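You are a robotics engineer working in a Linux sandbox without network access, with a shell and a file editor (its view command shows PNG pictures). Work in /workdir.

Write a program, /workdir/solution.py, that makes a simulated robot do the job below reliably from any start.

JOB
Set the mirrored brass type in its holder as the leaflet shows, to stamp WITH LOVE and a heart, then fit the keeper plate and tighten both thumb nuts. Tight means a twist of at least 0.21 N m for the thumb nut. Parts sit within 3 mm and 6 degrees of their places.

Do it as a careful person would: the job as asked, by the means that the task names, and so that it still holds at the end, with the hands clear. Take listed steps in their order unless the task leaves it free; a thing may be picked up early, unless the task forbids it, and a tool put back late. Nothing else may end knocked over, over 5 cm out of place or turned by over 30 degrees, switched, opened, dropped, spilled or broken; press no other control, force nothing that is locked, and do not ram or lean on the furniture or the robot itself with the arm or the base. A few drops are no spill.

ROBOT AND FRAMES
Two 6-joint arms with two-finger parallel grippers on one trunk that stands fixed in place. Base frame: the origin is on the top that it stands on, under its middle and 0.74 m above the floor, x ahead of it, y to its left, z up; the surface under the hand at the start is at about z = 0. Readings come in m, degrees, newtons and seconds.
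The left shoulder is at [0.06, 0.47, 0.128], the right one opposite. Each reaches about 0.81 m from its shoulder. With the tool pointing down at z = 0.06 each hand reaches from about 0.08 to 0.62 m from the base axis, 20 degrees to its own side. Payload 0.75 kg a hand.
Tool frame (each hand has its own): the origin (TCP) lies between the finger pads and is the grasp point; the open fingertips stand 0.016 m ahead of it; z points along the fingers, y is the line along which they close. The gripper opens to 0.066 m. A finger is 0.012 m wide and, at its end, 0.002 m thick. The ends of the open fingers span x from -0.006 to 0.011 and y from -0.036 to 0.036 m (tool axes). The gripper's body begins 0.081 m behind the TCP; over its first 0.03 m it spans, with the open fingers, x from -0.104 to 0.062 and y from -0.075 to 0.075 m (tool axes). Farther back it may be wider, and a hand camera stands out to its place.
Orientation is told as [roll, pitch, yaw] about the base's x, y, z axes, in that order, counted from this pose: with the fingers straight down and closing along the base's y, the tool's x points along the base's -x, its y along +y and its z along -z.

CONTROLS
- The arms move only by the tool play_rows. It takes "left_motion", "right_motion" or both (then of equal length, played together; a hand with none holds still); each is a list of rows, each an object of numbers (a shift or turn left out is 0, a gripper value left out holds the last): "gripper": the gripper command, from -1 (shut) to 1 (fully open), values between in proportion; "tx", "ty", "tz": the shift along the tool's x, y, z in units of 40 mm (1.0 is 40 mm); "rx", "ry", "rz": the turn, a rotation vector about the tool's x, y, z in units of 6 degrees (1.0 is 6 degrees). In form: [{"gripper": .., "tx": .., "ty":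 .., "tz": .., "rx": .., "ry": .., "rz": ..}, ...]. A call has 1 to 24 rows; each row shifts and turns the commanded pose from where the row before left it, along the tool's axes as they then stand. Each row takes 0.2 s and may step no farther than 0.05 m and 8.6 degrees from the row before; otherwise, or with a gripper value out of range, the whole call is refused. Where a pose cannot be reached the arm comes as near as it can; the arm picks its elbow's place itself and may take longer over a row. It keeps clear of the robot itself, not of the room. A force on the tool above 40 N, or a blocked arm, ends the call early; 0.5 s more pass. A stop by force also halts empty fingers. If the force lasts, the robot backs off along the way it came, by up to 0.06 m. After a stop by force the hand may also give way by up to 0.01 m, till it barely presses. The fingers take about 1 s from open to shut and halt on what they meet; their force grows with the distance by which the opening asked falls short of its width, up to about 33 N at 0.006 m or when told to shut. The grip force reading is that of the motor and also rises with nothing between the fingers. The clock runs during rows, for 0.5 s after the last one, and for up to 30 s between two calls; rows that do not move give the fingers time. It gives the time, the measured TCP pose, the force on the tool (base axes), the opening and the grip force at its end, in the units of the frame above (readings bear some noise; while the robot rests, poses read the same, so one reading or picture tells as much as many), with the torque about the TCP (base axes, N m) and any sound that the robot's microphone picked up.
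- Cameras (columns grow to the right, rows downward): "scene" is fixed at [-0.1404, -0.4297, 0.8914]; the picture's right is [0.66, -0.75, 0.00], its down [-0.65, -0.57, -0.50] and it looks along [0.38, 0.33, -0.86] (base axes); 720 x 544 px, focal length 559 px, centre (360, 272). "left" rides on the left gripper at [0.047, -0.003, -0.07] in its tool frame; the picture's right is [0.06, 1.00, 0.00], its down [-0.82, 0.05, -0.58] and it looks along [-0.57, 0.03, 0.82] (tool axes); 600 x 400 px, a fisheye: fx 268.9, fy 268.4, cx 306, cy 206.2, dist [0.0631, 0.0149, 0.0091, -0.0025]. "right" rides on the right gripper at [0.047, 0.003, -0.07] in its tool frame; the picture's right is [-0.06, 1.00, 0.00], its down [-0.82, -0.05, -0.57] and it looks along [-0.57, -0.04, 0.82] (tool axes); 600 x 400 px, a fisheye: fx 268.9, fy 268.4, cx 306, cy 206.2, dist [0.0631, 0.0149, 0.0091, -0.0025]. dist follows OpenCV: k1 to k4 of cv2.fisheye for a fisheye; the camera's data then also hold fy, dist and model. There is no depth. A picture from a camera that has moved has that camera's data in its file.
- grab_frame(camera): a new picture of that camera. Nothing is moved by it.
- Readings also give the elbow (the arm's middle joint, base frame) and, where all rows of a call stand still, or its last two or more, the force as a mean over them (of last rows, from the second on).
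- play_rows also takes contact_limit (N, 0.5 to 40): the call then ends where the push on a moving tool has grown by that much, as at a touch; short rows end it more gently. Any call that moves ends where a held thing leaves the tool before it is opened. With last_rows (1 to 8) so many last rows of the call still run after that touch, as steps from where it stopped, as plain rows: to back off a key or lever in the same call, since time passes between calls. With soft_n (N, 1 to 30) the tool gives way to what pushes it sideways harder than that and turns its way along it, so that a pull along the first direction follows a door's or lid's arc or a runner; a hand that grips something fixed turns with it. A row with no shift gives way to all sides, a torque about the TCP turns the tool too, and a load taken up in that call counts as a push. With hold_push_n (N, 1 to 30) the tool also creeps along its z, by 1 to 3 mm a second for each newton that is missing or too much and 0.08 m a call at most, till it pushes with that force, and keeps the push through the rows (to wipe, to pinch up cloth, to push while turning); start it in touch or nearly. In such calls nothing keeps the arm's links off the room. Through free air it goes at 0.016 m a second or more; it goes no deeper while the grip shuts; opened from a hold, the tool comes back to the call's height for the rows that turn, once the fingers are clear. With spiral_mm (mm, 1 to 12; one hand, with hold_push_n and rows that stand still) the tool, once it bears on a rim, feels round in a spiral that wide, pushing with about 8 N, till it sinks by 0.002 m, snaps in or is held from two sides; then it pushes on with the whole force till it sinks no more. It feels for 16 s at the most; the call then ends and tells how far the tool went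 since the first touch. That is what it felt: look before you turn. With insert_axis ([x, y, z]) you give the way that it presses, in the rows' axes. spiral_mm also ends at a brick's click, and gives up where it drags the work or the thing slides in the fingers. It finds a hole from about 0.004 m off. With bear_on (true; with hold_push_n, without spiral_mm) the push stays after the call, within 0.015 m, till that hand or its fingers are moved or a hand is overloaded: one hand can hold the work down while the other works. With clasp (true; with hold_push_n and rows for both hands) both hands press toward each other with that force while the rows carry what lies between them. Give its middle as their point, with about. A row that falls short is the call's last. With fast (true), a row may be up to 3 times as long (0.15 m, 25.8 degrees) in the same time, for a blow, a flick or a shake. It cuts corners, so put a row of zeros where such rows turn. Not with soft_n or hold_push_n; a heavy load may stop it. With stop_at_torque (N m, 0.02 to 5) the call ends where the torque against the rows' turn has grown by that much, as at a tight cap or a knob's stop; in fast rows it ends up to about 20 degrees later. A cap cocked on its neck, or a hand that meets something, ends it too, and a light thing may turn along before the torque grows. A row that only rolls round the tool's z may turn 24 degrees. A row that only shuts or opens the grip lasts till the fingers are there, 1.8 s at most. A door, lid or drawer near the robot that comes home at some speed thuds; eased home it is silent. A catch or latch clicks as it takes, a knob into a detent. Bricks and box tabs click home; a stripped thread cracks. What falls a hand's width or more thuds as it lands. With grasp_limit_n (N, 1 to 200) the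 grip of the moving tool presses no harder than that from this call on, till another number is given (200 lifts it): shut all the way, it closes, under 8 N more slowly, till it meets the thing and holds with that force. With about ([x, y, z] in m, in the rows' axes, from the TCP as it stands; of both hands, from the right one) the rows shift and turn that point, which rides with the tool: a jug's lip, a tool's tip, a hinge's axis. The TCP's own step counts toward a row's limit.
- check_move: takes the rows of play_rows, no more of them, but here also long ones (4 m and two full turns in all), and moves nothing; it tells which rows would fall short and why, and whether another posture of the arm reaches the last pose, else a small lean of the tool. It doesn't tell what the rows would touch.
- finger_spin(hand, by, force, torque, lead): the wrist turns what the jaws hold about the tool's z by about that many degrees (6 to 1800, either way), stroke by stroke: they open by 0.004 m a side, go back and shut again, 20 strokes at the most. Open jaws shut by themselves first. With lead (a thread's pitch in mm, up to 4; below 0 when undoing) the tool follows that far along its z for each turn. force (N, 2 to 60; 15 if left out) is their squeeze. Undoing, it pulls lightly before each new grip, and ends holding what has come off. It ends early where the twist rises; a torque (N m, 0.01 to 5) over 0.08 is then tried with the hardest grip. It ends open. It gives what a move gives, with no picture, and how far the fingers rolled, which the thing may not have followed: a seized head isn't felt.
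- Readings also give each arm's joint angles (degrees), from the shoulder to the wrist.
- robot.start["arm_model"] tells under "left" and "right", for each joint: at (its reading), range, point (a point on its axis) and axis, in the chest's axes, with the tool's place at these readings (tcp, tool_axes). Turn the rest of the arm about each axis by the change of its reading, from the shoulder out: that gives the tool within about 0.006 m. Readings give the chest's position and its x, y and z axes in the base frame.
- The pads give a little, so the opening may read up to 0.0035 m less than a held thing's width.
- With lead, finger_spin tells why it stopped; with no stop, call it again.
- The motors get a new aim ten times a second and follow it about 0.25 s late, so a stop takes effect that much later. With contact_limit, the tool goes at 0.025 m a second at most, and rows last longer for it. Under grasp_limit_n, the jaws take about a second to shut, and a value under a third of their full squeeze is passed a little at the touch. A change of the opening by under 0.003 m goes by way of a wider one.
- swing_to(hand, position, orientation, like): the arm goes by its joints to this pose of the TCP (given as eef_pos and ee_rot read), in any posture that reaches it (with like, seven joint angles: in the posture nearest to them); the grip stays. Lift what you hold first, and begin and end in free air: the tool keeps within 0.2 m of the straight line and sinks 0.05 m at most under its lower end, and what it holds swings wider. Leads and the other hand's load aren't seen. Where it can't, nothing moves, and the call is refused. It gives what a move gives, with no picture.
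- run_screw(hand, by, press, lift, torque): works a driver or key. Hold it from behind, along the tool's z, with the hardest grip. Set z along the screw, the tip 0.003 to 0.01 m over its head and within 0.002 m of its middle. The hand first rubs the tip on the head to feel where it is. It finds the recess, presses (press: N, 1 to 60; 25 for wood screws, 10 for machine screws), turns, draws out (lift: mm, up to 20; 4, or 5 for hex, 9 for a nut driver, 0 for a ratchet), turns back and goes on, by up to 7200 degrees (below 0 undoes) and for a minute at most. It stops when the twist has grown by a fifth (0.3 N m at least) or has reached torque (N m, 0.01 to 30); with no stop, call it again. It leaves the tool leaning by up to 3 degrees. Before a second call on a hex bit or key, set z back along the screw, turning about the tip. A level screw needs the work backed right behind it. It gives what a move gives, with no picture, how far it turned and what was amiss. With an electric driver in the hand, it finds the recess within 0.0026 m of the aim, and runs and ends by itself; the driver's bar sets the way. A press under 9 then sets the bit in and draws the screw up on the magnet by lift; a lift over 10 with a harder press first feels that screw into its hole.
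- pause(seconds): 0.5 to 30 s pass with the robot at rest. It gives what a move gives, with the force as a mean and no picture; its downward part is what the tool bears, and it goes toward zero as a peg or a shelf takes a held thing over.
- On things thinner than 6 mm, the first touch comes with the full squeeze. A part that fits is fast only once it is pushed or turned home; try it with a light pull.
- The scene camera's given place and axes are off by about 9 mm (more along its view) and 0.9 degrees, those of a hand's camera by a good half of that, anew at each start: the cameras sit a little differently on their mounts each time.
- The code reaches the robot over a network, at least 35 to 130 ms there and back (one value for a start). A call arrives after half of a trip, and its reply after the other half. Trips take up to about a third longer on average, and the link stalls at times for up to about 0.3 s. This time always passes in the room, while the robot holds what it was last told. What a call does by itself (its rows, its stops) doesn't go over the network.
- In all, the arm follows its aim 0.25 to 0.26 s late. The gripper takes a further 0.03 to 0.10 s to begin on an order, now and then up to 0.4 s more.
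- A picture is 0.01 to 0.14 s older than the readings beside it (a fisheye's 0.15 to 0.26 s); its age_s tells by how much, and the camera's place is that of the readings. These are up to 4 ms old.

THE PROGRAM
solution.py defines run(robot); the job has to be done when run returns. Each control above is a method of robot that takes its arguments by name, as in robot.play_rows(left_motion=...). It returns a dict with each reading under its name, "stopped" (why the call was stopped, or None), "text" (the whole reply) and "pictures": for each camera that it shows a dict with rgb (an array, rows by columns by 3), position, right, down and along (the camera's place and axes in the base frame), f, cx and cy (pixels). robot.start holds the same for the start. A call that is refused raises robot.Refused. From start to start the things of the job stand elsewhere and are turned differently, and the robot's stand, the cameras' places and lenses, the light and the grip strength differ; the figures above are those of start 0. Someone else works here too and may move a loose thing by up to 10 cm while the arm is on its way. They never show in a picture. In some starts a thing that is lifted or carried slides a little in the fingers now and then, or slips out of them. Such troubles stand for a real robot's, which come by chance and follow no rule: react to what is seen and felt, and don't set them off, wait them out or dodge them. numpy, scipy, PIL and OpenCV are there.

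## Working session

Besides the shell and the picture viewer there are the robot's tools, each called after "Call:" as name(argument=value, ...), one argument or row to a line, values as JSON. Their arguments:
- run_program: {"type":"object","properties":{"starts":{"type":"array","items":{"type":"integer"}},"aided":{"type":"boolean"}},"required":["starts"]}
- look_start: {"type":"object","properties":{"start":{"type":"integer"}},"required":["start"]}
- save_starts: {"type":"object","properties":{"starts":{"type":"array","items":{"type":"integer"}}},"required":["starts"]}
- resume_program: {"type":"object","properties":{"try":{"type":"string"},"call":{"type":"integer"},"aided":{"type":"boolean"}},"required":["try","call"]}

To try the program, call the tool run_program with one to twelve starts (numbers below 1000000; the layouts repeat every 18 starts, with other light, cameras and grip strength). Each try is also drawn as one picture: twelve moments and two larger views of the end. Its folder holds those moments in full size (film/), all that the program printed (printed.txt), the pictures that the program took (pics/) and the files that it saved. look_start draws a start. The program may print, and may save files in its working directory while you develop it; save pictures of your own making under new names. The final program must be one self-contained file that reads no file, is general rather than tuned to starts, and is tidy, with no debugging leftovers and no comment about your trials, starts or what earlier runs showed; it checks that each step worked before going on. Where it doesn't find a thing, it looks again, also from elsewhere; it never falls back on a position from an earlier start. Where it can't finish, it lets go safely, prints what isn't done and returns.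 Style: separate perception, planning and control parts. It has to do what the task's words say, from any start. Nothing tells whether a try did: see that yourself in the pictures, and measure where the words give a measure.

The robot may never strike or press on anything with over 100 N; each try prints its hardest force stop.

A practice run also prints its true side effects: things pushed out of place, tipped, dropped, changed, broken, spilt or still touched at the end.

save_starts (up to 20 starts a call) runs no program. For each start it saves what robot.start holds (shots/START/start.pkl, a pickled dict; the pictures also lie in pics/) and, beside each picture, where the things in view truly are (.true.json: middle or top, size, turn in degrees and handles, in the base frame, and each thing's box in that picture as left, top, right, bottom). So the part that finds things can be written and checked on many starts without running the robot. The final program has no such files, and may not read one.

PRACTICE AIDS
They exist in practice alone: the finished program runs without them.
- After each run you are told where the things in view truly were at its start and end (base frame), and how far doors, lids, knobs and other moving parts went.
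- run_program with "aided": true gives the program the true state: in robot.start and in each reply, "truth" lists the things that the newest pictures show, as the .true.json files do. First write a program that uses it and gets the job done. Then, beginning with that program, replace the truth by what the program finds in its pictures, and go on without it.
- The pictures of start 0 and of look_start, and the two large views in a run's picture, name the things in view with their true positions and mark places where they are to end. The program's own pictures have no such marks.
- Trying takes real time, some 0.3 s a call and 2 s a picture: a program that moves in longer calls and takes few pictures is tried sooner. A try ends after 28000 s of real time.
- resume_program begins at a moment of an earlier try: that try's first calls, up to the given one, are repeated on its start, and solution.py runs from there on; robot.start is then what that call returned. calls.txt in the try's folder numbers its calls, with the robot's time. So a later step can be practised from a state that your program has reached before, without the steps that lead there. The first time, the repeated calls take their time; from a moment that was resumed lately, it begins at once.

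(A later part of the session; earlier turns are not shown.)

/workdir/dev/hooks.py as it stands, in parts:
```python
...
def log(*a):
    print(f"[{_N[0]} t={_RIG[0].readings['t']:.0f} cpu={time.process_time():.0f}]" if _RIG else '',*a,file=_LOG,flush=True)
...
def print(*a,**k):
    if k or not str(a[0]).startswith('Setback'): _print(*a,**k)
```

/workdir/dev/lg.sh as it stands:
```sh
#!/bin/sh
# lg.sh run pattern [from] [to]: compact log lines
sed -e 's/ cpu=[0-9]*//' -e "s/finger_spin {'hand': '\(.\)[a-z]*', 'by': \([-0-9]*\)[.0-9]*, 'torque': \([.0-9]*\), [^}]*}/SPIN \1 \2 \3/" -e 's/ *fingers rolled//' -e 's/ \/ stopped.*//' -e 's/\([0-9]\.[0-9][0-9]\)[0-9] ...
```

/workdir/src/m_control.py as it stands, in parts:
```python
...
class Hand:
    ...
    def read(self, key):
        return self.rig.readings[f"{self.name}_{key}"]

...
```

```bash
cd /workdir; cat src/g_plan.py
```

```text
# ======================================================================================
# Planning
# ======================================================================================

TRAVEL = 70 * MM  # whatever moves across the table keeps above this height
FULL_OPENING = 66 * MM
MOST_LEAN = 53 * DEG
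RELEASE = 7 * MM  # by this much the fingers open to let go


def finger_skin(opening):
    finger = FINGER + [0, opening / 2, 0]
    return np.vstack([finger, finger * [1, -1, 1]])


def lifted(tool, skin):
    """A tool pose raised till the hand and these points on it are at the height for travel."""
    lowest = min(apply(tool, skin)[:, 2].min(), (apply(tool, PALM[:, :3])[:, 2] - PALM[:, 3]).min())
    return raised(tool, max(TRAVEL - lowest, 0))


class Room:
    """The solids among which the hands have to move."""

    def __init__(self, world, without=()):
        solids = [(inverse(where), corners) for where, boxes in world.solids(without) for corners in boxes]
        self.frames, self.boxes = (np.array(column) for column in zip(*solids))
        self.boxes[0, 1, 2] -= 3 * MM  # the fingertips may come close to the board and the table
        self.table = -3 * MM

    def distances(self, points, which=slice(None)):
        """Distance of each point (the last axis) from each of these solids."""
        frames, boxes = self.frames[which], self.boxes[which, :, :, None]
        local = frames[:, :3, :3] @ points.T + frames[:, :3, 3:]
        beyond = np.maximum(boxes[:, 0] - local, local - boxes[:, 1])
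        return np.sqrt((np.maximum(beyond, 0) ** 2).sum(1)) + np.minimum(beyond.max(1), 0)

    def gap(self, points, radii=0.0):
        """Least distance of balls from the solids and the table, as far as it is small."""
        centre = points.mean(0, keepdims=True)
        near = self.distances(centre)[:, 0] < np.max(length(points - centre) + radii) + 20 * MM
        heights = points[None, :, 2] - self.table
        return float((np.vstack([heights, self.distances(points, near)]) - radii).min())

    def ease(self, eye, tool, skin=None):
        """How freely an arm takes a pose: 1 is ample, 0 is touching or at the limit of a joint."""
        joints = eye.joints(tool)
        ease = min(eye.linkage.margin(joints) / (8 * DEG), 1)
        if ease > 0 and skin is not None:
            ease = min(ease, self.gap(apply(tool, skin)) / (5 * MM))
        if ease > 0:
            shoulder, elbow, wrist = apply(eye.base, eye.linkage.chain(joints + eye.offsets)[1][1:4])
            share = np.linspace(0, 1, 7)[:, None]
            palm, upper_arm = apply(tool, PALM[:, :3]), shoulder + share * (elbow - shoulder)
            gap = min(self.gap(palm, PALM[:, 3]), self.gap(wrist + share * (elbow - wrist), 35 * MM))
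            # The robot keeps the hand well away from its own upper arm.
            own_gap = (length(palm - upper_arm[:, None]) - PALM[:, 3]).min() - 55 * MM
            ease = min(ease, gap / (14 * MM), own_gap / (75 * MM))
        return ease

    def access(self, eye, tool, skin=None, load=()):
        """The same for a pose to which the hand comes down from above."""
        ease = self.ease(eye, tool, skin)
        if ease > 0:
            ease = min(ease, self.ease(eye, lifted(tool, np.vstack([FINGER[:8], *load]))))
        return ease


class Grip:
    """A way to hold a thing: the tool's pose in the frame of the thing, and the width held.

    Only a square grip serves to put the thing in its place on the holder.
    """

    def __init__(self, thing, tool, width, square, cost):
        self.thing, self.tool, self.width, self.square, self.cost = thing, tool, width, square, cost

    @property
    def load(self):
        """The corners of the thing in the tool frame."""
        return apply(inverse(self.tool), self.thing.shape.corners().reshape(-1, 3))


def pinch(point, closing, approach):
    """The tool pose that has its pads at a point."""
    return pose(np.column_stack([cross(closing, approach), closing, approach]), point) @ inverse(PAD)


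def block_grips(block, where):
    height = block.shape.height
    for axis, sign, angle in itertools.product(range(3), (1, -1), range(-180, 180, 10)):
        closing = sign * np.eye(3)[axis]
        if abs(where[2, axis]) > 0.4 or (axis == 0 and where[2, 2] < -0.5):
            continue
        approach = rotation(closing * angle * DEG) @ ((0, 0, -1) if axis < 2 else (1, 0, 0))
        lean = tilt_of(-where[:3, :3] @ approach)
        if lean > MOST_LEAN:
            continue
        width = (2 * SHANK_HALF, 2 * BLOCK_HALF, block.shape.solid[-1, 1, 2])[axis]
        point = UP * (height - 7 * MM if axis < 2 and where[2, 2] > -0.5 else width / 2)
        for rise in (0, 4 * MM) if abs(where[2, 2]) < 0.5 else (0,):
            yield Grip(block, pinch(point + rise * where[2, :3], closing, approach), width,
                       axis == angle == rise == 0, lean / DEG / 50 + (axis == 2) + rise / (4 * MM))


def nut_grips(nut, where):
    flat = tilt_of(where[:3, 2]) < 7 * DEG
    level = heading(cross(UP, where[2, :3]))
    for yaw, lean, rise in itertools.product(range(0, 360, 15), range(-50, 51, 10), (0, 3 * MM)):
        closing = rot_z(level + yaw * DEG)[:, 0]
        approach = rotation(closing * lean * DEG) @ -UP
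        if lean % 20 == 0 if flat else abs(where[2, :3] @ closing) < 0.45:
            tool = pinch((5.5 * MM + rise) * UP, closing, approach) @ shift(2.5 * MM * (lean == 0), 0, 0)
            if tilt_of(-where[:3, :3] @ approach) < MOST_LEAN:
                cost = abs(lean) / 50 + rise / (3 * MM) + 2 * abs(where[2, :3] @ closing)
                yield Grip(nut, tool, 2 * NUT_RADIUS, flat and lean == rise == 0, cost)


def keeper_grips(keeper, _):
    for sign in 1, -1:
        yield Grip(keeper, pinch(1.5 * MM * UP, np.array([sign, 0.0, 0.0]), -UP), 42 * MM, True, 0)


def grips_of(thing, where):
    return {NUT: nut_grips, KEEPER: keeper_grips}.get(thing.shape, block_grips)(thing, where)


class Move:
    """A hand takes a thing with a grip, coming down with this opening."""

    def __init__(self, hand, grip, opening, ease):
        self.hand, self.grip, self.opening, self.ease = hand, grip, opening, ease


class Planner:
    """Finds how a thing gets to one of its goals, if need be by way of rests on the table.

    At a rest the thing may be stood up, gripped anew or taken over by the other hand.
    """

    # Pairs of the number of rests and the least ease, in the order in which they are tried.
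    LEVELS = (0, 0.9), (0, 0.55), (1, 0.9), (1, 0.55), (0, 0.3), (1, 0.3), (2, 0.55), (2, 0.3), (1, 0.1), (2, 0.1)

    def __init__(self, world, hands, thing, goals, without=()):
        self.world, self.hands, self.thing, self.goals = world, hands, thing, goals
        self.room = Room(world, [thing, *without])
        self.known = {}

    def remember(self, key, work):
            self.known[key] = work()

    @staticmethod
    def promise(hand, tool):
        """1 for a tool pose that is new, less for one at which the hand has failed before."""
        failures = sum(length(step_between(tool, old) / ([8 * MM] * 3 + [15 * DEG] * 3)) < 1 for old in hand.failed)
        return 1 / (1 + failures) ** 2

    def take(self, hand, grip, where):
        """The Move with the opening that suits best."""
        tool, best = where @ grip.tool, Move(hand, grip, grip.width, -1.0)
        limit = self.room.access(hand.eye, tool) * self.promise(hand, tool)
        for spare, worth in (16 * MM, 1.0), (10 * MM, 0.85), (6 * MM, 0.5):
            if min(limit, worth) > max(best.ease, 0):
                opening = min(grip.width + spare, FULL_OPENING)
                ease = min(limit, worth, self.room.gap(apply(tool, finger_skin(opening))) / (4 * MM))
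                best = Move(hand, grip, opening, ease) if ease > best.ease else best
        return best

    def moves(self, where, square):
        """The ways to take the thing from a pose, the most natural first."""
        def cost(move):
            joints = move.hand.eye.joints(where @ move.grip.tool)
            return move.grip.cost + 0.1 * abs(joints[5]) - 0.3 * min(joints[2], 1.3) - 2 * move.ease

        grips = [grip for grip in grips_of(self.thing, where) if grip.square or not square]
        moves = [self.take(hand, grip, where) for hand in self.hands for grip in grips]
        return sorted((move for move in moves if move.ease > 0), key=cost)

    def rests(self):
        """Poses on free spots near the goal: first those that stand, then those that lie."""
        spots = ground_grid((0.12, 0.44), (-0.36, 0.37), 0, 15 * MM).reshape(-1, 3).astype(float)
        spots[:, 2] = self.world.ground(spots)
        edge = np.abs(apply(inverse(self.world.board), spots)[:, :2]) - BOARD[1, :2]
        free = self.room.distances(spots + 12 * MM * UP)[1:].min(0)
        keep = (np.abs(edge.max(1)) > 22 * MM) & (free > 26 * MM)
        spots, free = spots[keep], free[keep]
        merit = 4 * np.minimum(free, 50 * MM) - length(spots - self.goals[0][:3, 3])
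        chosen = []
        for spot in spots[np.argsort(-merit)]:
            if len(chosen) < 14 and all(length(spot - other) > 55 * MM for other in chosen):
                chosen.append(spot)
        kinds = [np.eye(4)]
        if self.thing.shape is not NUT:
            lying = rest_poses(self.thing.shape)[2:]
            kinds += lying + [rest @ pose(rot_z(180 * DEG)) for rest in lying]
        return [[pose(rot_z(yaw * DEG), spot) @ kind for spot in chosen for yaw in range(0, 360, 30)]
                for kind in kinds]

    def destination(self, hand, grip, rests, need):
        """Where a hand brings what it holds, with so many rests yet to come; None if nowhere."""
        def access(where, skin):
            return self.remember((id(hand), grip, where.tobytes()), lambda: self.room.access(
                hand.eye, where @ grip.tool, skin, grip.load) * self.promise(hand, where @ grip.tool))

        if rests == 0:
            goals = [goal for goal in self.goals if grip.square and access(goal, None) >= need]
            return min(goals, key=lambda goal: abs(hand.eye.joints(goal @ grip.tool)[5]), default=None)
        skin, tried = finger_skin(grip.width + RELEASE), 0
        for kind in self.remember("rests", self.rests)[:1 if rests == 1 else None]:
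            if tilt_of(-(kind[0] @ grip.tool)[:3, 2]) < MOST_LEAN + 3 * DEG:
                for where in kind:
                    if access(where, skin) >= need:
                        if self.first_move(where, rests - 1, need):
                            return where
                        tried += 1
                        if rests > 1 and tried > 8:
                            return None
        return None

    def first_move(self, where, rests, need):
        def search():
            moves = self.remember((where.tobytes(), rests == 0), lambda: self.moves(where, rests == 0))
            return next((move for move in moves if move.ease >= need
                         and self.destination(move.hand, move.grip, rests, need) is not None), None)
        return self.remember((where.tobytes(), rests, need), search)

    def plan(self, least_rests=0):
        """The Move with which the thing's way begins, or None."""
        moves = (self.first_move(self.thing.pose, *level) for level in self.LEVELS if level[0] >= least_rests)
        return next((move for move in moves if move), None)

    def place(self, hand, grip, least_rests=0):
        """Where a hand puts down what it holds, and whether that is the goal."""
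        for rests, need in self.LEVELS:
            where = self.destination(hand, grip, rests, need) if rests >= least_rests else None
            if where is not None:
                return where, rests == 0
        return None, False

    def refuge(self, hand, grip, origin):
        """Where a hand can put away what it holds: where it came from, or else on a free spot."""
        skin = finger_skin(grip.width + RELEASE)
        places = [origin] + ([] if self.thing.shape is KEEPER else sum(self.rests(), []))
        eases = ((self.room.access(hand.eye, where @ grip.tool, skin, grip.load)
                  * self.promise(hand, where @ grip.tool), where) for where in places)
        return next((where for ease, where in eases if ease > 0.3), origin)

    def renew(self, move, tool):
        """The Move that comes nearest to a planned tool pose now that the thing has been measured."""
        grips = [grip for grip in grips_of(self.thing, self.thing.pose) if grip.square or not move.grip.square]
        misses = [length(step_between(tool, self.thing.pose @ grip.tool) / ([15 * MM] * 3 + [20 * DEG] * 3))
                  for grip in grips]
        moves = [(self.take(move.hand, grip, self.thing.pose), miss) for grip, miss in zip(grips, misses) if miss < 1]
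        moves = [(new, miss) for new, miss in moves if new.ease > 0.5 * move.ease]
        return max(moves, key=lambda pair: pair[0].ease - pair[1], default=[None])[0]


def eased(first, goals):
    """Joint goals with a last step that slows down, so that the arm does not overshoot."""
    while True:
        before, last = ([first] + goals)[-2:]
        if np.abs(last - before)[:3].max() < 1.2 * DEG and np.abs(last - before).max() < 3 * DEG:
            return goals
        goals = goals[:-1] + [before + 0.6 * (last - before), last]


def divided(first, last, distance, angle):
    """Poses along a straight line, at most so far apart."""
    change = step_between(first, last)
    count = math.ceil(max(length(change[:3]) / distance, length(change[3:]) / angle, 1))
    return [first @ step_pose(change * k / count) for k in range(1, count + 1)]


def sweep(eye, stops, skin, pace=1.0):
    """Joint goals that lead evenly through these joint angles and keep the height for travel."""
    goals = []
    for first, last in zip(stops, stops[1:]):
        distance = length(eye.tool(last)[:3, 3] - eye.tool(first)[:3, 3])
        count = math.ceil(max(distance / (40 * MM), np.abs(last - first).sum() / (22 * DEG), 0.5) / pace)
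        goals += [eye.joints(lifted(eye.tool(first + (last - first) * k / count), skin))
                  for k in range(1, count + 1)]
    return eased(stops[0], goals)


def plan_route(room, hand, target, skin, pace):
    """Joint goals to a target; where the direct way is tight, by way of open ground."""
    eye, first, last = hand.eye, hand.joints, hand.eye.joints(target)
    ways = [[]]
    for x, y in (0.25, 0.24), (0.24, 0.10), (0.29, 0.36):
        hub = eye.joints(tool_pose((x, hand.side * y, 0.13)))
        early, late = np.append(hub[:5], first[5]), np.append(hub[:5], last[5])
        ways += [[early], [late], [early, late]]
    ample = min(room.ease(eye, hand.tool, skin), room.ease(eye, target, skin), 0.9) - 0.1
    best = -np.inf, None
    for way in ways:
        goals = sweep(eye, [first, *way, last], skin, pace)
        ease = min(room.ease(eye, eye.tool(goal), skin) for goal in goals)
        best = (ease, goals) if ease > best[0] else best
        if ease >= ample:
            break
    if best[0] < min(ample, 0):
        raise Setback(f"there is no free way for the {hand.name} arm")
    return best[1]


def plan_views(room, hands, point, count, distance=0.2):
    """Pairs of a hand and a tool pose that show a point from as many sides as may be."""
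    options, skin = [], finger_skin(FULL_OPENING)
    for hand, yaw, pitch in itertools.product(hands, range(0, 360, 30), (10, -15, 30)):
        tool = tool_pose((0, 0, 0), yaw * DEG, pitch * DEG)
        camera = tool @ hand.eye.mount
        sight = camera[:3, :3] @ unit(np.array([0, -0.25, 1]))
        tool = lifted(shift(*(point - distance * sight - camera[:3, 3])) @ tool, skin)
        ease = room.ease(hand.eye, tool, skin)
        if ease > 0.5:
            options.append((ease - sight[2] + hand.side * np.sign(point[1]), sight, hand, tool))
    chosen = []
    while options and len(chosen) < count:
        merits = [merit - 3 * sum((sight @ other[1]) ** 8 for other in chosen) for merit, sight, _, _ in options]
        chosen.append(options.pop(int(np.argmax(merits))))
    return [option[2:] for option in chosen]


def over_nut(eye, where, wrist):
    """The tool pose from which the fingers turn a nut, with the wrist at an angle."""
    tool = where @ pose(TOOL_DOWN, 20 * MM * UP)
    return tool @ pose(rot_z(wrist - eye.joints(tool)[5]))


def plan_strokes(room, hands, where):
    """The hand that best turns a nut, and the angles of its wrist at both ends of a stroke."""
    options, skin, angles = [], finger_skin(2 * NUT_RADIUS + 14 * MM), np.arange(-165, 166, 15) * DEG
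    for hand in hands:
        tools = [over_nut(hand.eye, where, angle) for angle in angles]
        eases = [room.access(hand.eye, tool, skin) * Planner.promise(hand, tool) for tool in tools]
        bent = min(hand.eye.joints(tools[0])[2], 1.3)
        for first, last in itertools.combinations(range(len(angles)), 2):
            ease = min(eases[first:last + 1])
            if last - first in (6, 9, 12, 15) and ease > 0:
                merit = min(ease, 0.7) + 0.1 * bent + 0.01 * (last - first) - 0.001 * abs(angles[first] + angles[last])
                options.append((merit, hand, angles[first], angles[last]))
    if not options:
        raise Setback("no hand can turn the nut")
    return max(options, key=lambda option: option[0])[1:]
```

```bash
cd /workdir; W=170 dev/lg.sh 029_start50 'keeper|SETBACK|strokes|stroke |pinch|pulled|holder|nut|STOP' | awk '/keeper 0/{f=1} f' | head -120
```

```text
[252 t=417] keeper 0 1 0.15 -0.35
[260 t=429] keeper 1 1 0.15 0.37
[270 t=443] keeper 2 1 0.15 1.48
[278 t=455] keeper 3 1 1.45 0.10
[292 t=481] holder [-0.92 0.16 -0.07 -0.01 -0.01 -0.53] 0.6 1.12 0
[292 t=481] holder [-0.11 0. 0. -0. 0. -0.13] 0.97 1.42 0
[294 t=484] SETBACK the nut is not where it was
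[304 t=503] stock [('nut', [451, -17, 6], 0)]
[307 t=512] approach nut nut True True [-5.88 -1.8 7.31 -2.9 41.43 7.19]
[309 t=516] pick nut right ease 1.00 open 43 lean 14 err [ 2.54 -3.79 -3.91 0.48 0.26 -0.55]
[316 t=530] put nut [ 315. -180. 8.] [ 0.07 -0.09 1.25 -0.13 -0.4 -0.04]
[320 t=536] approach nut nut True True [ 0.83 0.38 0. -0. -0. -88.04]
[322 t=539] pick nut right ease 1.00 open 43 lean 0 err [-1.4 1.07 -2.09 0.01 0.07 -0.07]
[327 t=545] holder [ 0.02 -0.03 -0.04 0. -0.02 -0.14] 0.74 1.22 0
[335 t=557] strokes right -120 105
[337 t=560] holder [-1.83 -0.01 0.01 0. -0. 0.38] 0.43 0.91 0
[337 t=560] nut [0.12 0.12 0.12 0.25 0.25] [ 1.23 3.6 -0.01]
[340 t=565] pinch [-0.44 1.56 1.34] 17.9
[341 t=567] SETBACK the fingers miss the nut
[341 t=567] strokes right -120 105
[345 t=573] holder [-4.57 0.24 0.04 0.02 -0. -1.5 ] 0.5 PUSHED 1.05 0
[345 t=573] nut [0.1 0.17 0.08 0.15 0.12] [ 2.35 0.58 -0.02]
[348 t=579] pinch [ 2.29 2.26 -1.35] 12.4
[349 t=580] SETBACK the fingers miss the nut
[349 t=580] strokes right -120 105
[352 t=585] holder [-1.79 9.41 -0.09 0.02 0.01 -3.54] 0.42 PUSHED 0.88 0
[352 t=585] nut [0.12 0.17 0.15 0.08 0.17] [ 2.5 0.92 -0.04]
[356 t=592] pinch [ 2. 2.91 -0.46] 8.8
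[357 t=593] SETBACK the nut is not on its stud
[369 t=616] approach nut nut True True [ 1.46 0.41 0.07 0.01 -0. 6.67]
[371 t=620] pick nut right ease 1.00 open 43 lean 0 err [-1.73 -0.34 -1.47 0.17 -0.26 0.02]
[375 t=626] holder [ 0.22 -9.79 0.02 -0.01 -0.01 -1.46] 0.5 PUSHED 0.87 0
[383 t=638] strokes right -120 105
[386 t=642] holder [-0.86 -0.13 0.01 -0. -0. -0.78] 0.5 0.9 0
[386 t=642] nut [0.15 0.1 0.23 0.19 0.15] [-2.18 0.11 0.04]
[389 t=648] pinch [ 9.32 -2.61 -0.36] 9.2
[390 t=650] SETBACK the nut is not on its stud
[399 t=666] stock [('nut', [307, -107, 15], 0)]
[401 t=670] approach nut nut True True [ 0.15 0.21 0. -0.01 -0. 5.11]
[403 t=674] pick nut right ease 1.00 open 43 lean 0 err [-0.65 -0.19 -3.25 -0.05 -0.03 -0.03]
[408 t=680] holder [ 1.07 -1.96 0.01 -0. 0. 2.8 ] 0.68 PUSHED 1.19 0
[415 t=689] strokes right -120 105
[418 t=693] holder [-3.83 9.08 -0.01 0.01 0. -0.38] 0.64 PUSHED 1.12 0
[418 t=693] nut [0.12 0.27 0.12 0.08 0.08] [ 2.58 -0.24 -0.03]
[422 t=699] pinch [ 5.67 2.98 -5.06] 9.4
[423 t=700] SETBACK the nut is not on its stud
[432 t=717] stock [('nut', [214, -176, 11], 1)]
[434 t=722] approach nut nut True True [-0.2 -0.89 3.18 -0.86 0.98 1.06]
[436 t=726] pick nut right ease 1.00 open 43 lean 0 err [-0.05 -0.42 -1.82 0.25 -0.37 0.01]
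[440 t=731] holder [ 2.26 -2.19 -0.01 0. -0.01 -1.89] 0.54 PUSHED 0.85 0
[447 t=742] strokes right -120 105
[450 t=746] holder [-0.85 -6.8 -0.11 0.02 0.01 -0.29] 0.52 PUSHED 0.96 0
[450 t=746] nut [0.12 0.06 0.12 0.19 0.12] [-0.28 1.96 0.02]
[454 t=752] pinch [ 0.44 -0.99 0.15] 25.4
[455 t=757] stroke False -223 0.01 25.4 6.0
[459 t=760] holder [ 0.05 -0.2 0.01 0. -0. 0.02] 0.58 0.91 0
[459 t=760] nut [0.1 0.06 0.15 0.1 0.17] [-0.8 -2.4 -0.01]
[463 t=767] pinch [0.95 0.65 0.26] 5.3
[464 t=768] SETBACK the nut is not on its stud
[473 t=785] stock [('nut', [288, -180, 14], 0), ('nut', [296, -80, 14], 0)]
[475 t=788] approach nut nut True True [ 0.29 -0.84 0.03 -0. -0. -1.77]
[477 t=792] pick nut right ease 1.00 open 43 lean 0 err [ 0.35 -0.27 -1.65 0.14 -0.02 0.21]
[481 t=797] holder [ 0.58 -0.49 0.01 0.01 0. 0.74] 0.73 1.26 0
[496 t=823] SETBACK the nut does not go onto the stud
[501 t=830] put nut [296.13 -81.31 8. ] [ 0.82 1.69 1.38 0.26 -0.52 0.27]
[505 t=835] approach nut nut True True [1.64 2.87 0. 0. 0. 6.08]
[507 t=839] pick nut right ease 1.00 open 43 lean 0 err [-0.9 0.17 -1.18 -0.13 -0.17 0.16]
[511 t=844] holder [ 0.57 -0.04 0. 0. 0. 1.06] 0.76 1.28 0
[515 t=850] strokes right -120 105
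[517 t=854] holder [-0.27 0.41 0.01 -0.01 -0. 0.52] 0.66 1.07 0
[517 t=854] nut [0.33 0.4 0.1 0.17 0.27] [ 3.21 -0.76 -0.02]
[521 t=860] pinch [ 0.22 0.63 -0.68] 15.7
[522 t=861] SETBACK the fingers miss the nut
[522 t=861] strokes right -120 105
[525 t=866] holder [-0.48 0.03 0.01 0. -0. 0.63] 0.58 1.01 0
[525 t=866] nut [0.12 0.29 0.17 0.12 0.38] [ 1.93 -1.78 0.02]
[529 t=873] pinch [ 0.62 1.23 -0.56] 15.7
[530 t=874] SETBACK the fingers miss the nut
[530 t=874] strokes right -120 105
[533 t=879] holder [-0.24 0.29 0.01 -0.01 -0. 0.43] 0.59 0.98 0
[533 t=879] nut [0.23 0.38 0.17 0.19 0.38] [ 3.39 -0.59 -0.04]
[537 t=886] pinch [ 1.32 -0.62 0.28] 24.9
[538 t=890] stroke False -223 0.01 24.9 6.0
[542 t=894] holder [-0.78 0.29 0.02 -0.01 -0.01 0.13] 0.57 0.93 0
[542 t=894] nut [0.19 0.33 0.19 0.15 0.33] [ 3.01 -1.06 -0.05]
[546 t=900] pinch [ 0.29 1.35 -0.88] 16.0
[547 t=901] SETBACK the fingers miss the nut
[547 t=901] strokes right -120 105
[550 t=906] holder [-0.62 0.31 0.02 -0.01 -0.01 0.06] 0.53 0.88 0
[550 t=906] nut [0.12 0.25 0.12 0.1 0.25] [ 3.1 -0.45 -0.02]
[554 t=912] pinch [ 0.21 0.35 -0.5 ] 15.6
[555 t=914] SETBACK the fingers miss the nut
[555 t=914] strokes right -120 105
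[558 t=919] holder [-2.2 9.32 -0.1 0.01 0.01 1.83] 0.67 PUSHED 1.01 0
[558 t=919] nut [0.12 0.08 0.15 0.15 0.1 ] [-1.98 -0.18 -0.03]
[562 t=925] pinch [ 2.21 0.83 -0.52] 0.0
[563 t=926] SETBACK the nut is not on its stud
[572 t=943] stock [('nut', [288, -180, 14], 0)]
[574 t=947] approach nut nut True True [-0.01 0.13 0.06 -0.01 0.01 -4.09]
[576 t=951] pick nut right ease 1.00 open 43 lean 0 err [-1.61 -0.28 -3.63 0.14 -0.22 -0.18]
[581 t=958] holder [ 1.83 -9.1 -0. -0. 0. -0.9 ] 0.7 PUSHED 1.12 0
[595 t=982] SETBACK the nut does not go onto the stud
[600 t=989] put nut [ 288.14 -179.51 8. ] [ 0.62 0.11 -0.71 0.3 -0.22 -0.12]
[604 t=994] approach nut nut True True [-0.18 -0.52 0. 0. 0. 4.03]
[606 t=998] pick nut right ease 1.00 open 43 lean 0 err [-1.86 -1.28 -2.87 0.36 -0.23 0.14]
[611 t=1004] holder [ 0.27 0.41 0.01 -0. 0. 0.57] 0.72 1.23 0
[624 t=1027] SETBACK the nut does not go onto the stud
[629 t=1034] put nut [ 287.95 -180.02 8. ] [ 0.13 -0.83 -0.52 -0.03 -0.01 -0.01]
[633 t=1039] approach nut nut True True [-0.09 -1.58 0. 0. 0. -7.38]
[635 t=1043] pick nut right ease 1.00 open 43 lean 0 err [-0.57 1.49 -0.96 0.09 -0.23 -0.01]
[639 t=1048] holder [ 0.11 0.87 0.01 -0.01 0. 1.27] 0.74 1.27 0
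[654 t=1073] SETBACK the nut does not go onto the stud
[659 t=1080] put nut [ 287.93 -181.61 8. ] [ 1.54 0.25 -1.16 0.11 -0.37 0.05]
[663 t=1085] approach nut nut True True [ 0.89 -0.82 -0. -0. -0. 3.08]
[665 t=1088] pick nut right ease 1.00 open 43 lean 0 err [-2.5 -0.37 -2.99 0.03 -0.37 0. ]
[670 t=1095] holder [ 0.28 0.61 -0.01 -0. 0. 1.87] 0.67 1.21 0
[684 t=1119] SETBACK the nut does not go onto the stud
[689 t=1126] put nut [ 288.74 -182.5 8. ] [ 0.44 0.44 0.07 0.08 -0.2 -0.01]
[693 t=1132] approach nut nut True True [ 0.06 -0.04 0.02 0.01 -0. 3.34]
[695 t=1135] pick nut right ease 1.00 open 43 lean 0 err [ 1.12 -1.24 -0.76 0.18 -0.15 0.06]
```

```bash
cd /workdir; cat dev/h1.py; W=200 dev/lg.sh 029_start50 '.' 240 345 | head -90; ls runs/029_start50 runs/029_start50/film
```

```text
exec(open('/workdir/dev/env.py').read())
ims=[]
for a in sys.argv[1:]:
    run,n=a.split(':'); n=int(n); D=pickle.load(open(f'/workdir/runs/{run}/dump.pkl','rb'))
    class R: start=D['start']
    rig=Rig(R); p=getpic(run,n,rig); im=p.rgb.copy()
    cv2.putText(im,a,(3,15),0,.5,(255,255,255)); ims.append(im)
save('/tmp/m.png',grid(ims,2))
[242 t=402] keeper seen 0.81 [ 0.32 -0.15 -0.16 -0.02 -0.08 0.07]
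[244 t=405] approach keeper keeper False True [ 0.11 0.38 0.34 -0. 0. 0.09]
[246 t=408] pick keeper left ease 1.00 open 58 lean 0 err [-1.02 -0.27 -1.23 0.03 0.21 -0.03]
[247 t=410] width -0.8 32.3
[250 t=415] held True [-0.14 -0.06 1.05 0.03 0.35 -0.09]
[252 t=417] row ['heart'] W:[-1.5 -0.33] I:[-1.62 -0.37] T:[-2.29 -0.78] H:[-1.54 -0.94] blank:[-0.4 0.14] L:[-2.08 -0.33] O:[-2.14 -0.57] V:[-2.16 -0.8 ] E:[-2.11 -0.87] heart:[-1.14 0.27]
[252 t=417] keeper 0 1 0.15 -0.35
[254 t=420] steer [0 0 0] [-0.67 0.18 0.07] [-0.49 0.22 -0.01] -0.3
[255 t=424] combed [-1.99 -1.65 22.02] -1.1
[258 t=427] held True [ 0.09 0.01 0.09 -0.09 -0.37 -0.02]
[260 t=429] row ['heart'] W:[-1.82 -0.58] I:[-1.59 -0.47] T:[-1.98 -0.81] H:[-1.65 -0.82] blank:[-0.4 0.14] L:[-1.81 -0.49] O:[-1.91 -0.56] V:[-1.91 -0.76] E:[-1.85 -0.92] heart:[-1.14 0.27]
[260 t=429] keeper 1 1 0.15 0.37
[262 t=432] steer [0 0 0] [-1.6 -0.41 2.85] [-0.48 0.3 -0.42] 0.4
[263 t=433] steer [0 0 0] [-1.13 0.01 2.29] [-0.28 0.3 0.1 ] -0.2
[264 t=434] steer [0 0 0] [0.03 0.44 1.19] [ 0.05 -0.18 -0.09] -0.9
[265 t=438] combed [-1.47 -0.33 21.42] 0.5
[268 t=441] held True [ 0.39 -0.08 -0.38 -0.04 -1.49 -0.08]
[270 t=443] row ['heart'] W:[-2.2 -0.18] I:[-1.82 -0.33] T:[-2.01 -0.61] H:[-1.56 -0.67] blank:[-0.4 0.14] L:[-1.82 -0.46] O:[-1.9 -0.63] V:[-1.95 -0.8 ] E:[-1.86 -0.93] heart:[-1.14 0.27]
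[270 t=443] keeper 2 1 0.15 1.48
[272 t=446] steer [0 0 0] [-0.44 0.42 0.22] [-0.07 0.24 -0.29] -1.4
[273 t=450] combed [ 0.02 1.37 24.38] -1.7
[276 t=453] held True [ 0.03 -0.02 0.14 -0.1 -0.11 -0.03]
[278 t=455] row ['heart'] W:[-1.87 -0.28] I:[-1.58 -0.41] T:[-2.02 -0.83] H:[-1.59 -0.92] blank:[-0.4 0.14] L:[-1.74 -0.58] O:[-1.78 -0.64] V:[-1.86 -0.86] E:[-1.73 -0.96] heart:[-1.14 0.27]
[278 t=455] keeper 3 1 1.45 0.10
[280 t=459] steer [0 0 0] [-0.46 -0.87 3.03] [-0.08 0.43 -0.08] -0.1
[281 t=460] steer [0 0 0] [ 0.87 -0.71 0.57] [-0.2 0.02 -0. ] -0.1
[282 t=463] combed [-1.35 0.37 21.28] -1.1
[283 t=465] steer [ 0. 0.13 11. ] [-1.89 0.68 12.54] [0.14 0.01 0.18] 0.4
[284 t=466] steer [0. 0.13 1. ] [-1.46 0.1 3.05] [-0.07 -0.2 0.05] 0.3
[292 t=481] holder [-0.92 0.16 -0.07 -0.01 -0.01 -0.53] 0.6 1.12 0
[292 t=481] misses - -0.2 -0.6 -0.8 - -0.7 -0.7 -0.9 -1.0 0.2
[292 t=481] holder [-0.11 0. 0. -0. 0. -0.13] 0.97 1.42 0
[292 t=481] misses - -0.1 -0.5 -0.7 - -0.6 -0.8 -1.0 -1.1 0.3
[294 t=484] SETBACK the nut is not where it was
[304 t=503] stock [('nut', [451, -17, 6], 0)]
[307 t=512] approach nut nut True True [-5.88 -1.8 7.31 -2.9 41.43 7.19]
[309 t=516] pick nut right ease 1.00 open 43 lean 14 err [ 2.54 -3.79 -3.91 0.48 0.26 -0.55]
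[311 t=518] width -2.3 33.5
[314 t=526] held True [-2.11 0.34 -2.17 2.45 -2.44 1.32]
[316 t=530] put nut [ 315. -180. 8.] [ 0.07 -0.09 1.25 -0.13 -0.4 -0.04]
[320 t=536] approach nut nut True True [ 0.83 0.38 0. -0. -0. -88.04]
[322 t=539] pick nut right ease 1.00 open 43 lean 0 err [-1.4 1.07 -2.09 0.01 0.07 -0.07]
[324 t=541] width -2.7 33.4
[327 t=545] held True [ 3.29 0.05 0.06 -1.09 0.47 -0.23]
[327 t=545] holder [ 0.02 -0.03 -0.04 0. -0.02 -0.14] 0.74 1.22 0
[328 t=547] steer [0 0 4] [1.77 0.83 3.29] [ 0.34 -0.03 -0.14] 0.9
[329 t=548] steer [0 0 4] [-0.24 -0.88 2.98] [-0.28 0.09 0.02] -1.3
[330 t=549] steer [0 0 4] [-0.08 -0.71 3.1 ] [-0.21 0.01 0.11] -2.2
[331 t=550] steer [ 0. 0. -5.5] [ 1.76 0.91 -1.33] [ 0.6 -0.34 -0.08] 5.3
[332 t=552] steer [ 0. 0. -5.5] [ 3.46 0.23 -1.26] [ 0.38 -0.54 0.03] 6.2
[333 t=554] steer [ 1.2 0. -5.5] [ 4.23 0.3 -2.75] [ 0.58 -0.48 -0.19] 6.3
[335 t=557] strokes right -120 105
[337 t=560] holder [-1.83 -0.01 0.01 0. -0. 0.38] 0.43 0.91 0
[337 t=560] nut [0.12 0.12 0.12 0.25 0.25] [ 1.23 3.6 -0.01]
[340 t=565] pinch [-0.44 1.56 1.34] 17.9
[341 t=567] SETBACK the fingers miss the nut
[341 t=567] strokes right -120 105
[345 t=573] holder [-4.57 0.24 0.04 0.02 -0. -1.5 ] 0.5 PUSHED 1.05 0
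[345 t=573] nut [0.1 0.17 0.08 0.15 0.12] [ 2.35 0.58 -0.02]
runs/029_start50:
calls.txt
ck.pkl
dump.pkl
film
film.png
log.txt
pics
printed.txt
solution.py

runs/029_start50/film:
00_0s.png
01_51s.png
02_119s.png
03_190s.png
04_299s.png
05_467s.png
06_757s.png
07_931s.png
08_1148s.png
09_1416s.png
10_1741s.png
11_2041s.png
```

```bash
cd /workdir; python3 dev/h1.py 029_start50:292 029_start50:327 029_start50:337 029_start50:345 029_start50:352 029_start50:375
```

```text
(no output)
```

View /tmp/m.png

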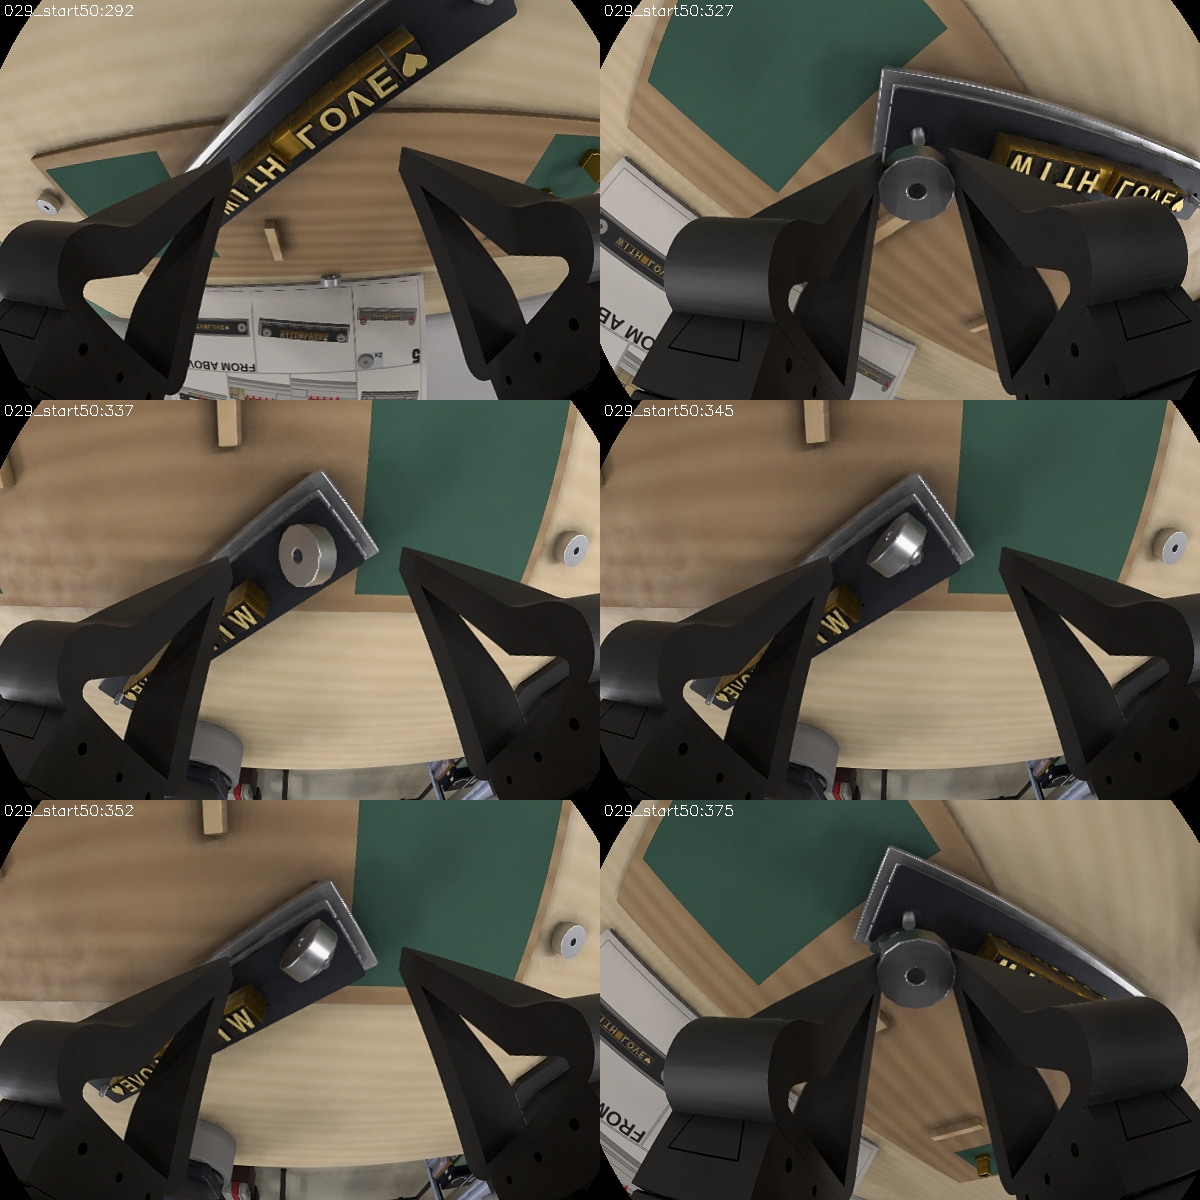

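View /workdir/runs/029_start50/film.png

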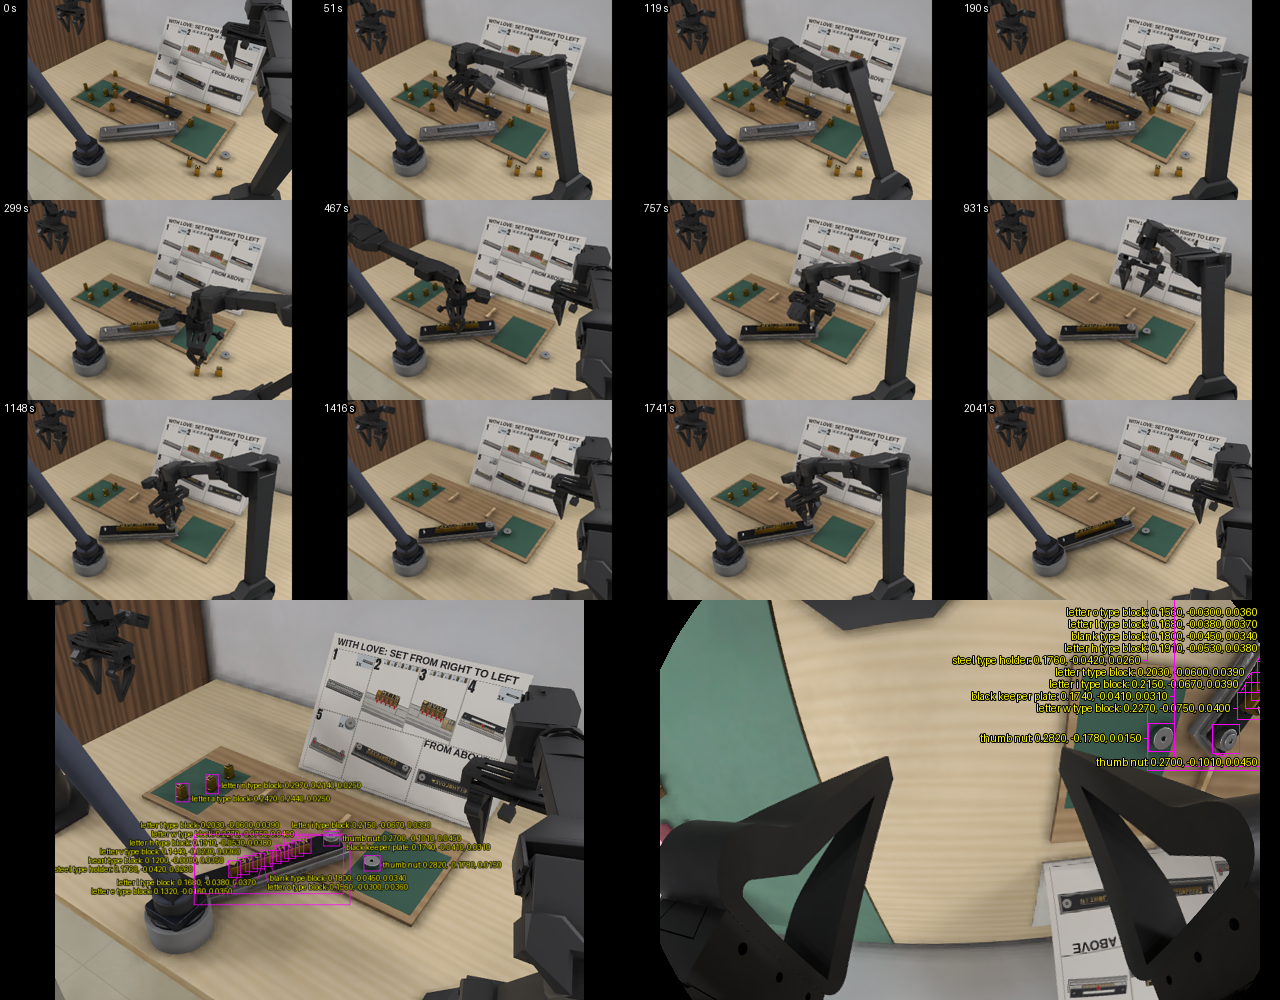

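```bash
cd /workdir; cat > dev/n2.py <<'E'
import re,glob,sys
for d in sorted(sum([glob.glob(f'/workdir/runs/{a}_start*') for a in sys.argv[1:]],[])):
    L=open(d+'/log.txt').read().split('\n'); out=[]; cur=None; held=None; cnt=0
    for i,l in enumerate(L):
        n=l[1:].split(' ')[0]
        if ' held ' in l: held=re.findall(r'-?\d+\.?\d*',l.split('held')[1])
        if 'steer' in l and '-5.5]' in l:
            v=[float(x) for x in re.findall(r'-?\d+\.?\d*',l.split('steer')[1])]
            if cur is None: cur=[n,held,[]]
            cur[2].append(v)
        elif cur and (' nut [' in l or 'SETBACK' in l):
            cnt+=1
            if cnt<=4:
                sh=max(float(x) for x in re.findall(r'-?\d+\.?\d*',l.split('nut')[1])[:5]) if ' nut [' in l else -1
                print(d[-11:],cur[0],'held',' '.join(f'{float(x):.1f}' for x in cur[1][:5]),'|',' ; '.join(f'{v[3]:.1f},{v[4]:.1f},{v[5]:.1f} F{v[9]:.0f}' for v in cur[2][:5]),'| share',sh)
            cur=None
E
python3 dev/n2.py 028 029
```

```text
028_start36 281 held 0.8 0.5 -0.4 1.9 0.7 | 0.1,-0.7,-4.7 F-0 | share 0.73
028_start36 353 held 0.1 0.6 0.2 2.2 1.0 | -0.2,0.2,-4.7 F1 | share 0.73
028_start38 357 held 1.7 -0.5 0.6 -2.2 0.7 | 0.6,-0.5,-5.1 F1 | share 0.73
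028_start38 439 held 2.0 -0.1 0.9 0.5 4.2 | 1.0,-0.1,-1.9 F5 ; -0.1,1.3,-4.0 F1 | share 0.69
028_start40 366 held 0.5 0.1 -0.3 0.0 1.0 | 0.5,-0.3,-5.6 F3 | share 0.75
028_start40 474 held 0.5 0.2 -0.1 0.9 1.8 | 0.3,-0.2,-4.2 F0 | share 0.77
028_start41 384 held 1.0 -0.2 0.3 -1.7 -0.3 | 1.1,-0.4,-4.0 F0 | share 0.69
028_start41 481 held 0.4 0.0 0.5 0.1 1.5 | 0.3,0.2,-4.9 F6 | share 0.71
028_start42 582 held 0.1 -0.0 0.7 -0.3 1.7 | 0.4,1.1,-4.9 F4 | share 0.62
028_start42 664 held 1.2 -0.2 -1.0 -0.1 -0.4 | 0.4,-0.9,-5.0 F1 | share 0.71
028_start43 323 held -0.3 -0.1 -0.1 -0.8 2.3 | 0.3,0.3,-5.2 F5 | share 0.88
028_start44 268 held 0.2 0.5 0.1 1.4 1.2 | 0.3,0.2,-4.3 F1 | share 0.69
028_start44 367 held 0.8 -0.1 -0.2 -1.1 1.2 | -0.1,-0.9,-1.0 F11 ; 0.1,-0.4,-1.0 F12 ; 1.6,-1.2,-0.8 F11 | share 0.77
029_start45 325 held 0.3 -0.1 0.2 -1.6 0.3 | -0.2,-0.6,-4.7 F6 | share 0.6
029_start45 400 held 0.4 0.0 2.0 0.8 1.2 | 0.2,0.2,-4.5 F5 | share 0.73
029_start46 501 held 1.9 -0.0 -0.7 -0.8 -1.2 | 0.1,-1.1,-5.7 F1 | share 0.69
029_start46 581 held 0.2 -0.0 1.1 -0.0 2.0 | 1.0,2.3,0.0 F12 ; 0.6,2.5,0.0 F11 ; 1.0,3.0,0.0 F11 ; 4.0,3.0,-0.5 F12 | share 0.67
029_start47 335 held 0.4 -0.2 -0.7 -1.0 1.2 | 0.3,-0.6,-5.2 F1 | share 0.81
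029_start47 418 held -0.3 0.2 0.3 0.6 2.6 | 0.0,1.4,-5.2 F4 | share 0.73
029_start48 343 held -0.2 -0.2 1.5 0.3 0.7 | 0.1,0.6,-4.4 F1 | share 0.69
029_start48 420 held 1.6 -0.0 -0.5 -0.8 -1.0 | 0.7,-1.4,-4.7 F2 | share 0.71
029_start49 316 held 1.1 0.1 0.1 -0.7 -0.8 | -0.1,-0.6,-5.8 F5 | share 0.75
029_start49 405 held 0.3 -0.1 2.1 0.2 3.2 | -0.0,0.3,-5.0 F4 | share 0.75
029_start50 331 held 3.3 0.1 0.1 -1.1 0.5 | 1.8,0.9,-1.3 F5 ; 3.5,0.2,-1.3 F6 ; 4.2,0.3,-2.8 F6 | share 0.25
029_start50 380 held -0.3 -0.3 0.1 -2.3 2.9 | 3.4,1.9,6.1 F24 ; -8.0,-3.6,-12.6 F8 | share 0.23
029_start50 413 held 0.8 0.4 -0.7 0.4 2.1 | 1.9,-0.2,-7.4 F9 | share 0.27
029_start50 445 held 1.7 0.1 -0.5 0.5 -0.5 | -6.2,-1.8,-11.6 F8 | share 0.19
029_start51 539 held 0.0 0.0 0.0 0.0 0.0 | -0.1,-0.9,-1.5 F10 ; -0.2,0.9,-4.0 F4 | share 0.21
029_start51 569 held 0.1 -0.0 0.8 0.2 -0.4 | 1.5,0.9,0.7 F11 ; 1.4,1.1,0.8 F12 ; 1.3,1.0,0.8 F12 ; 3.6,1.5,0.6 F10 | share -1
029_start51 611 held 0.8 -0.1 1.2 -0.6 0.4 | -0.3,1.8,-1.1 F6 ; -0.3,1.6,-1.3 F9 ; 1.0,1.9,-1.1 F5 | share 0.79
029_start51 739 held 1.5 -0.0 -1.8 0.0 -1.8 | 0.0,0.4,-5.7 F2 | share 0.46
029_start52 390 held 0.6 -0.3 -0.3 -1.5 1.2 | -0.4,-0.3,-4.1 F1 | share 0.75
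029_start52 473 held 0.5 0.7 0.8 3.1 1.0 | 0.7,2.4,-0.1 F9 ; 0.5,0.0,-5.0 F10 | share -1
029_start53 336 held -0.0 -0.0 -0.0 0.0 0.0 | -0.3,-0.1,-4.5 F4 | share 0.73
029_start53 417 held 0.2 0.6 0.1 1.7 0.1 | -0.2,-0.1,-4.1 F5 | share 0.81
029_start55 308 held 2.2 -0.2 -0.4 -0.5 2.2 | 0.2,0.5,-1.7 F10 ; 1.4,-1.6,-3.5 F0 | share 0.58
029_start55 396 held -0.0 0.0 0.0 0.0 0.0 | -0.4,1.7,-1.0 F11 ; -0.5,-0.6,-2.2 F10 ; -0.2,-1.3,-5.3 F5 | share 0.77
029_start57 369 held 1.6 0.3 -0.8 0.9 -0.9 | 0.6,-1.2,-5.0 F1 | share 0.65
029_start57 459 held -1.7 0.6 0.3 2.2 0.8 | 0.3,0.1,-4.7 F5 | share 0.73
029_start61 337 held 0.8 0.2 0.6 1.1 1.7 | 0.8,0.8,-4.5 F1 | share 0.73
029_start61 433 held -0.4 -0.2 -0.4 -1.6 -0.8 | -1.1,-0.4,-4.9 F4 | share 0.75
```

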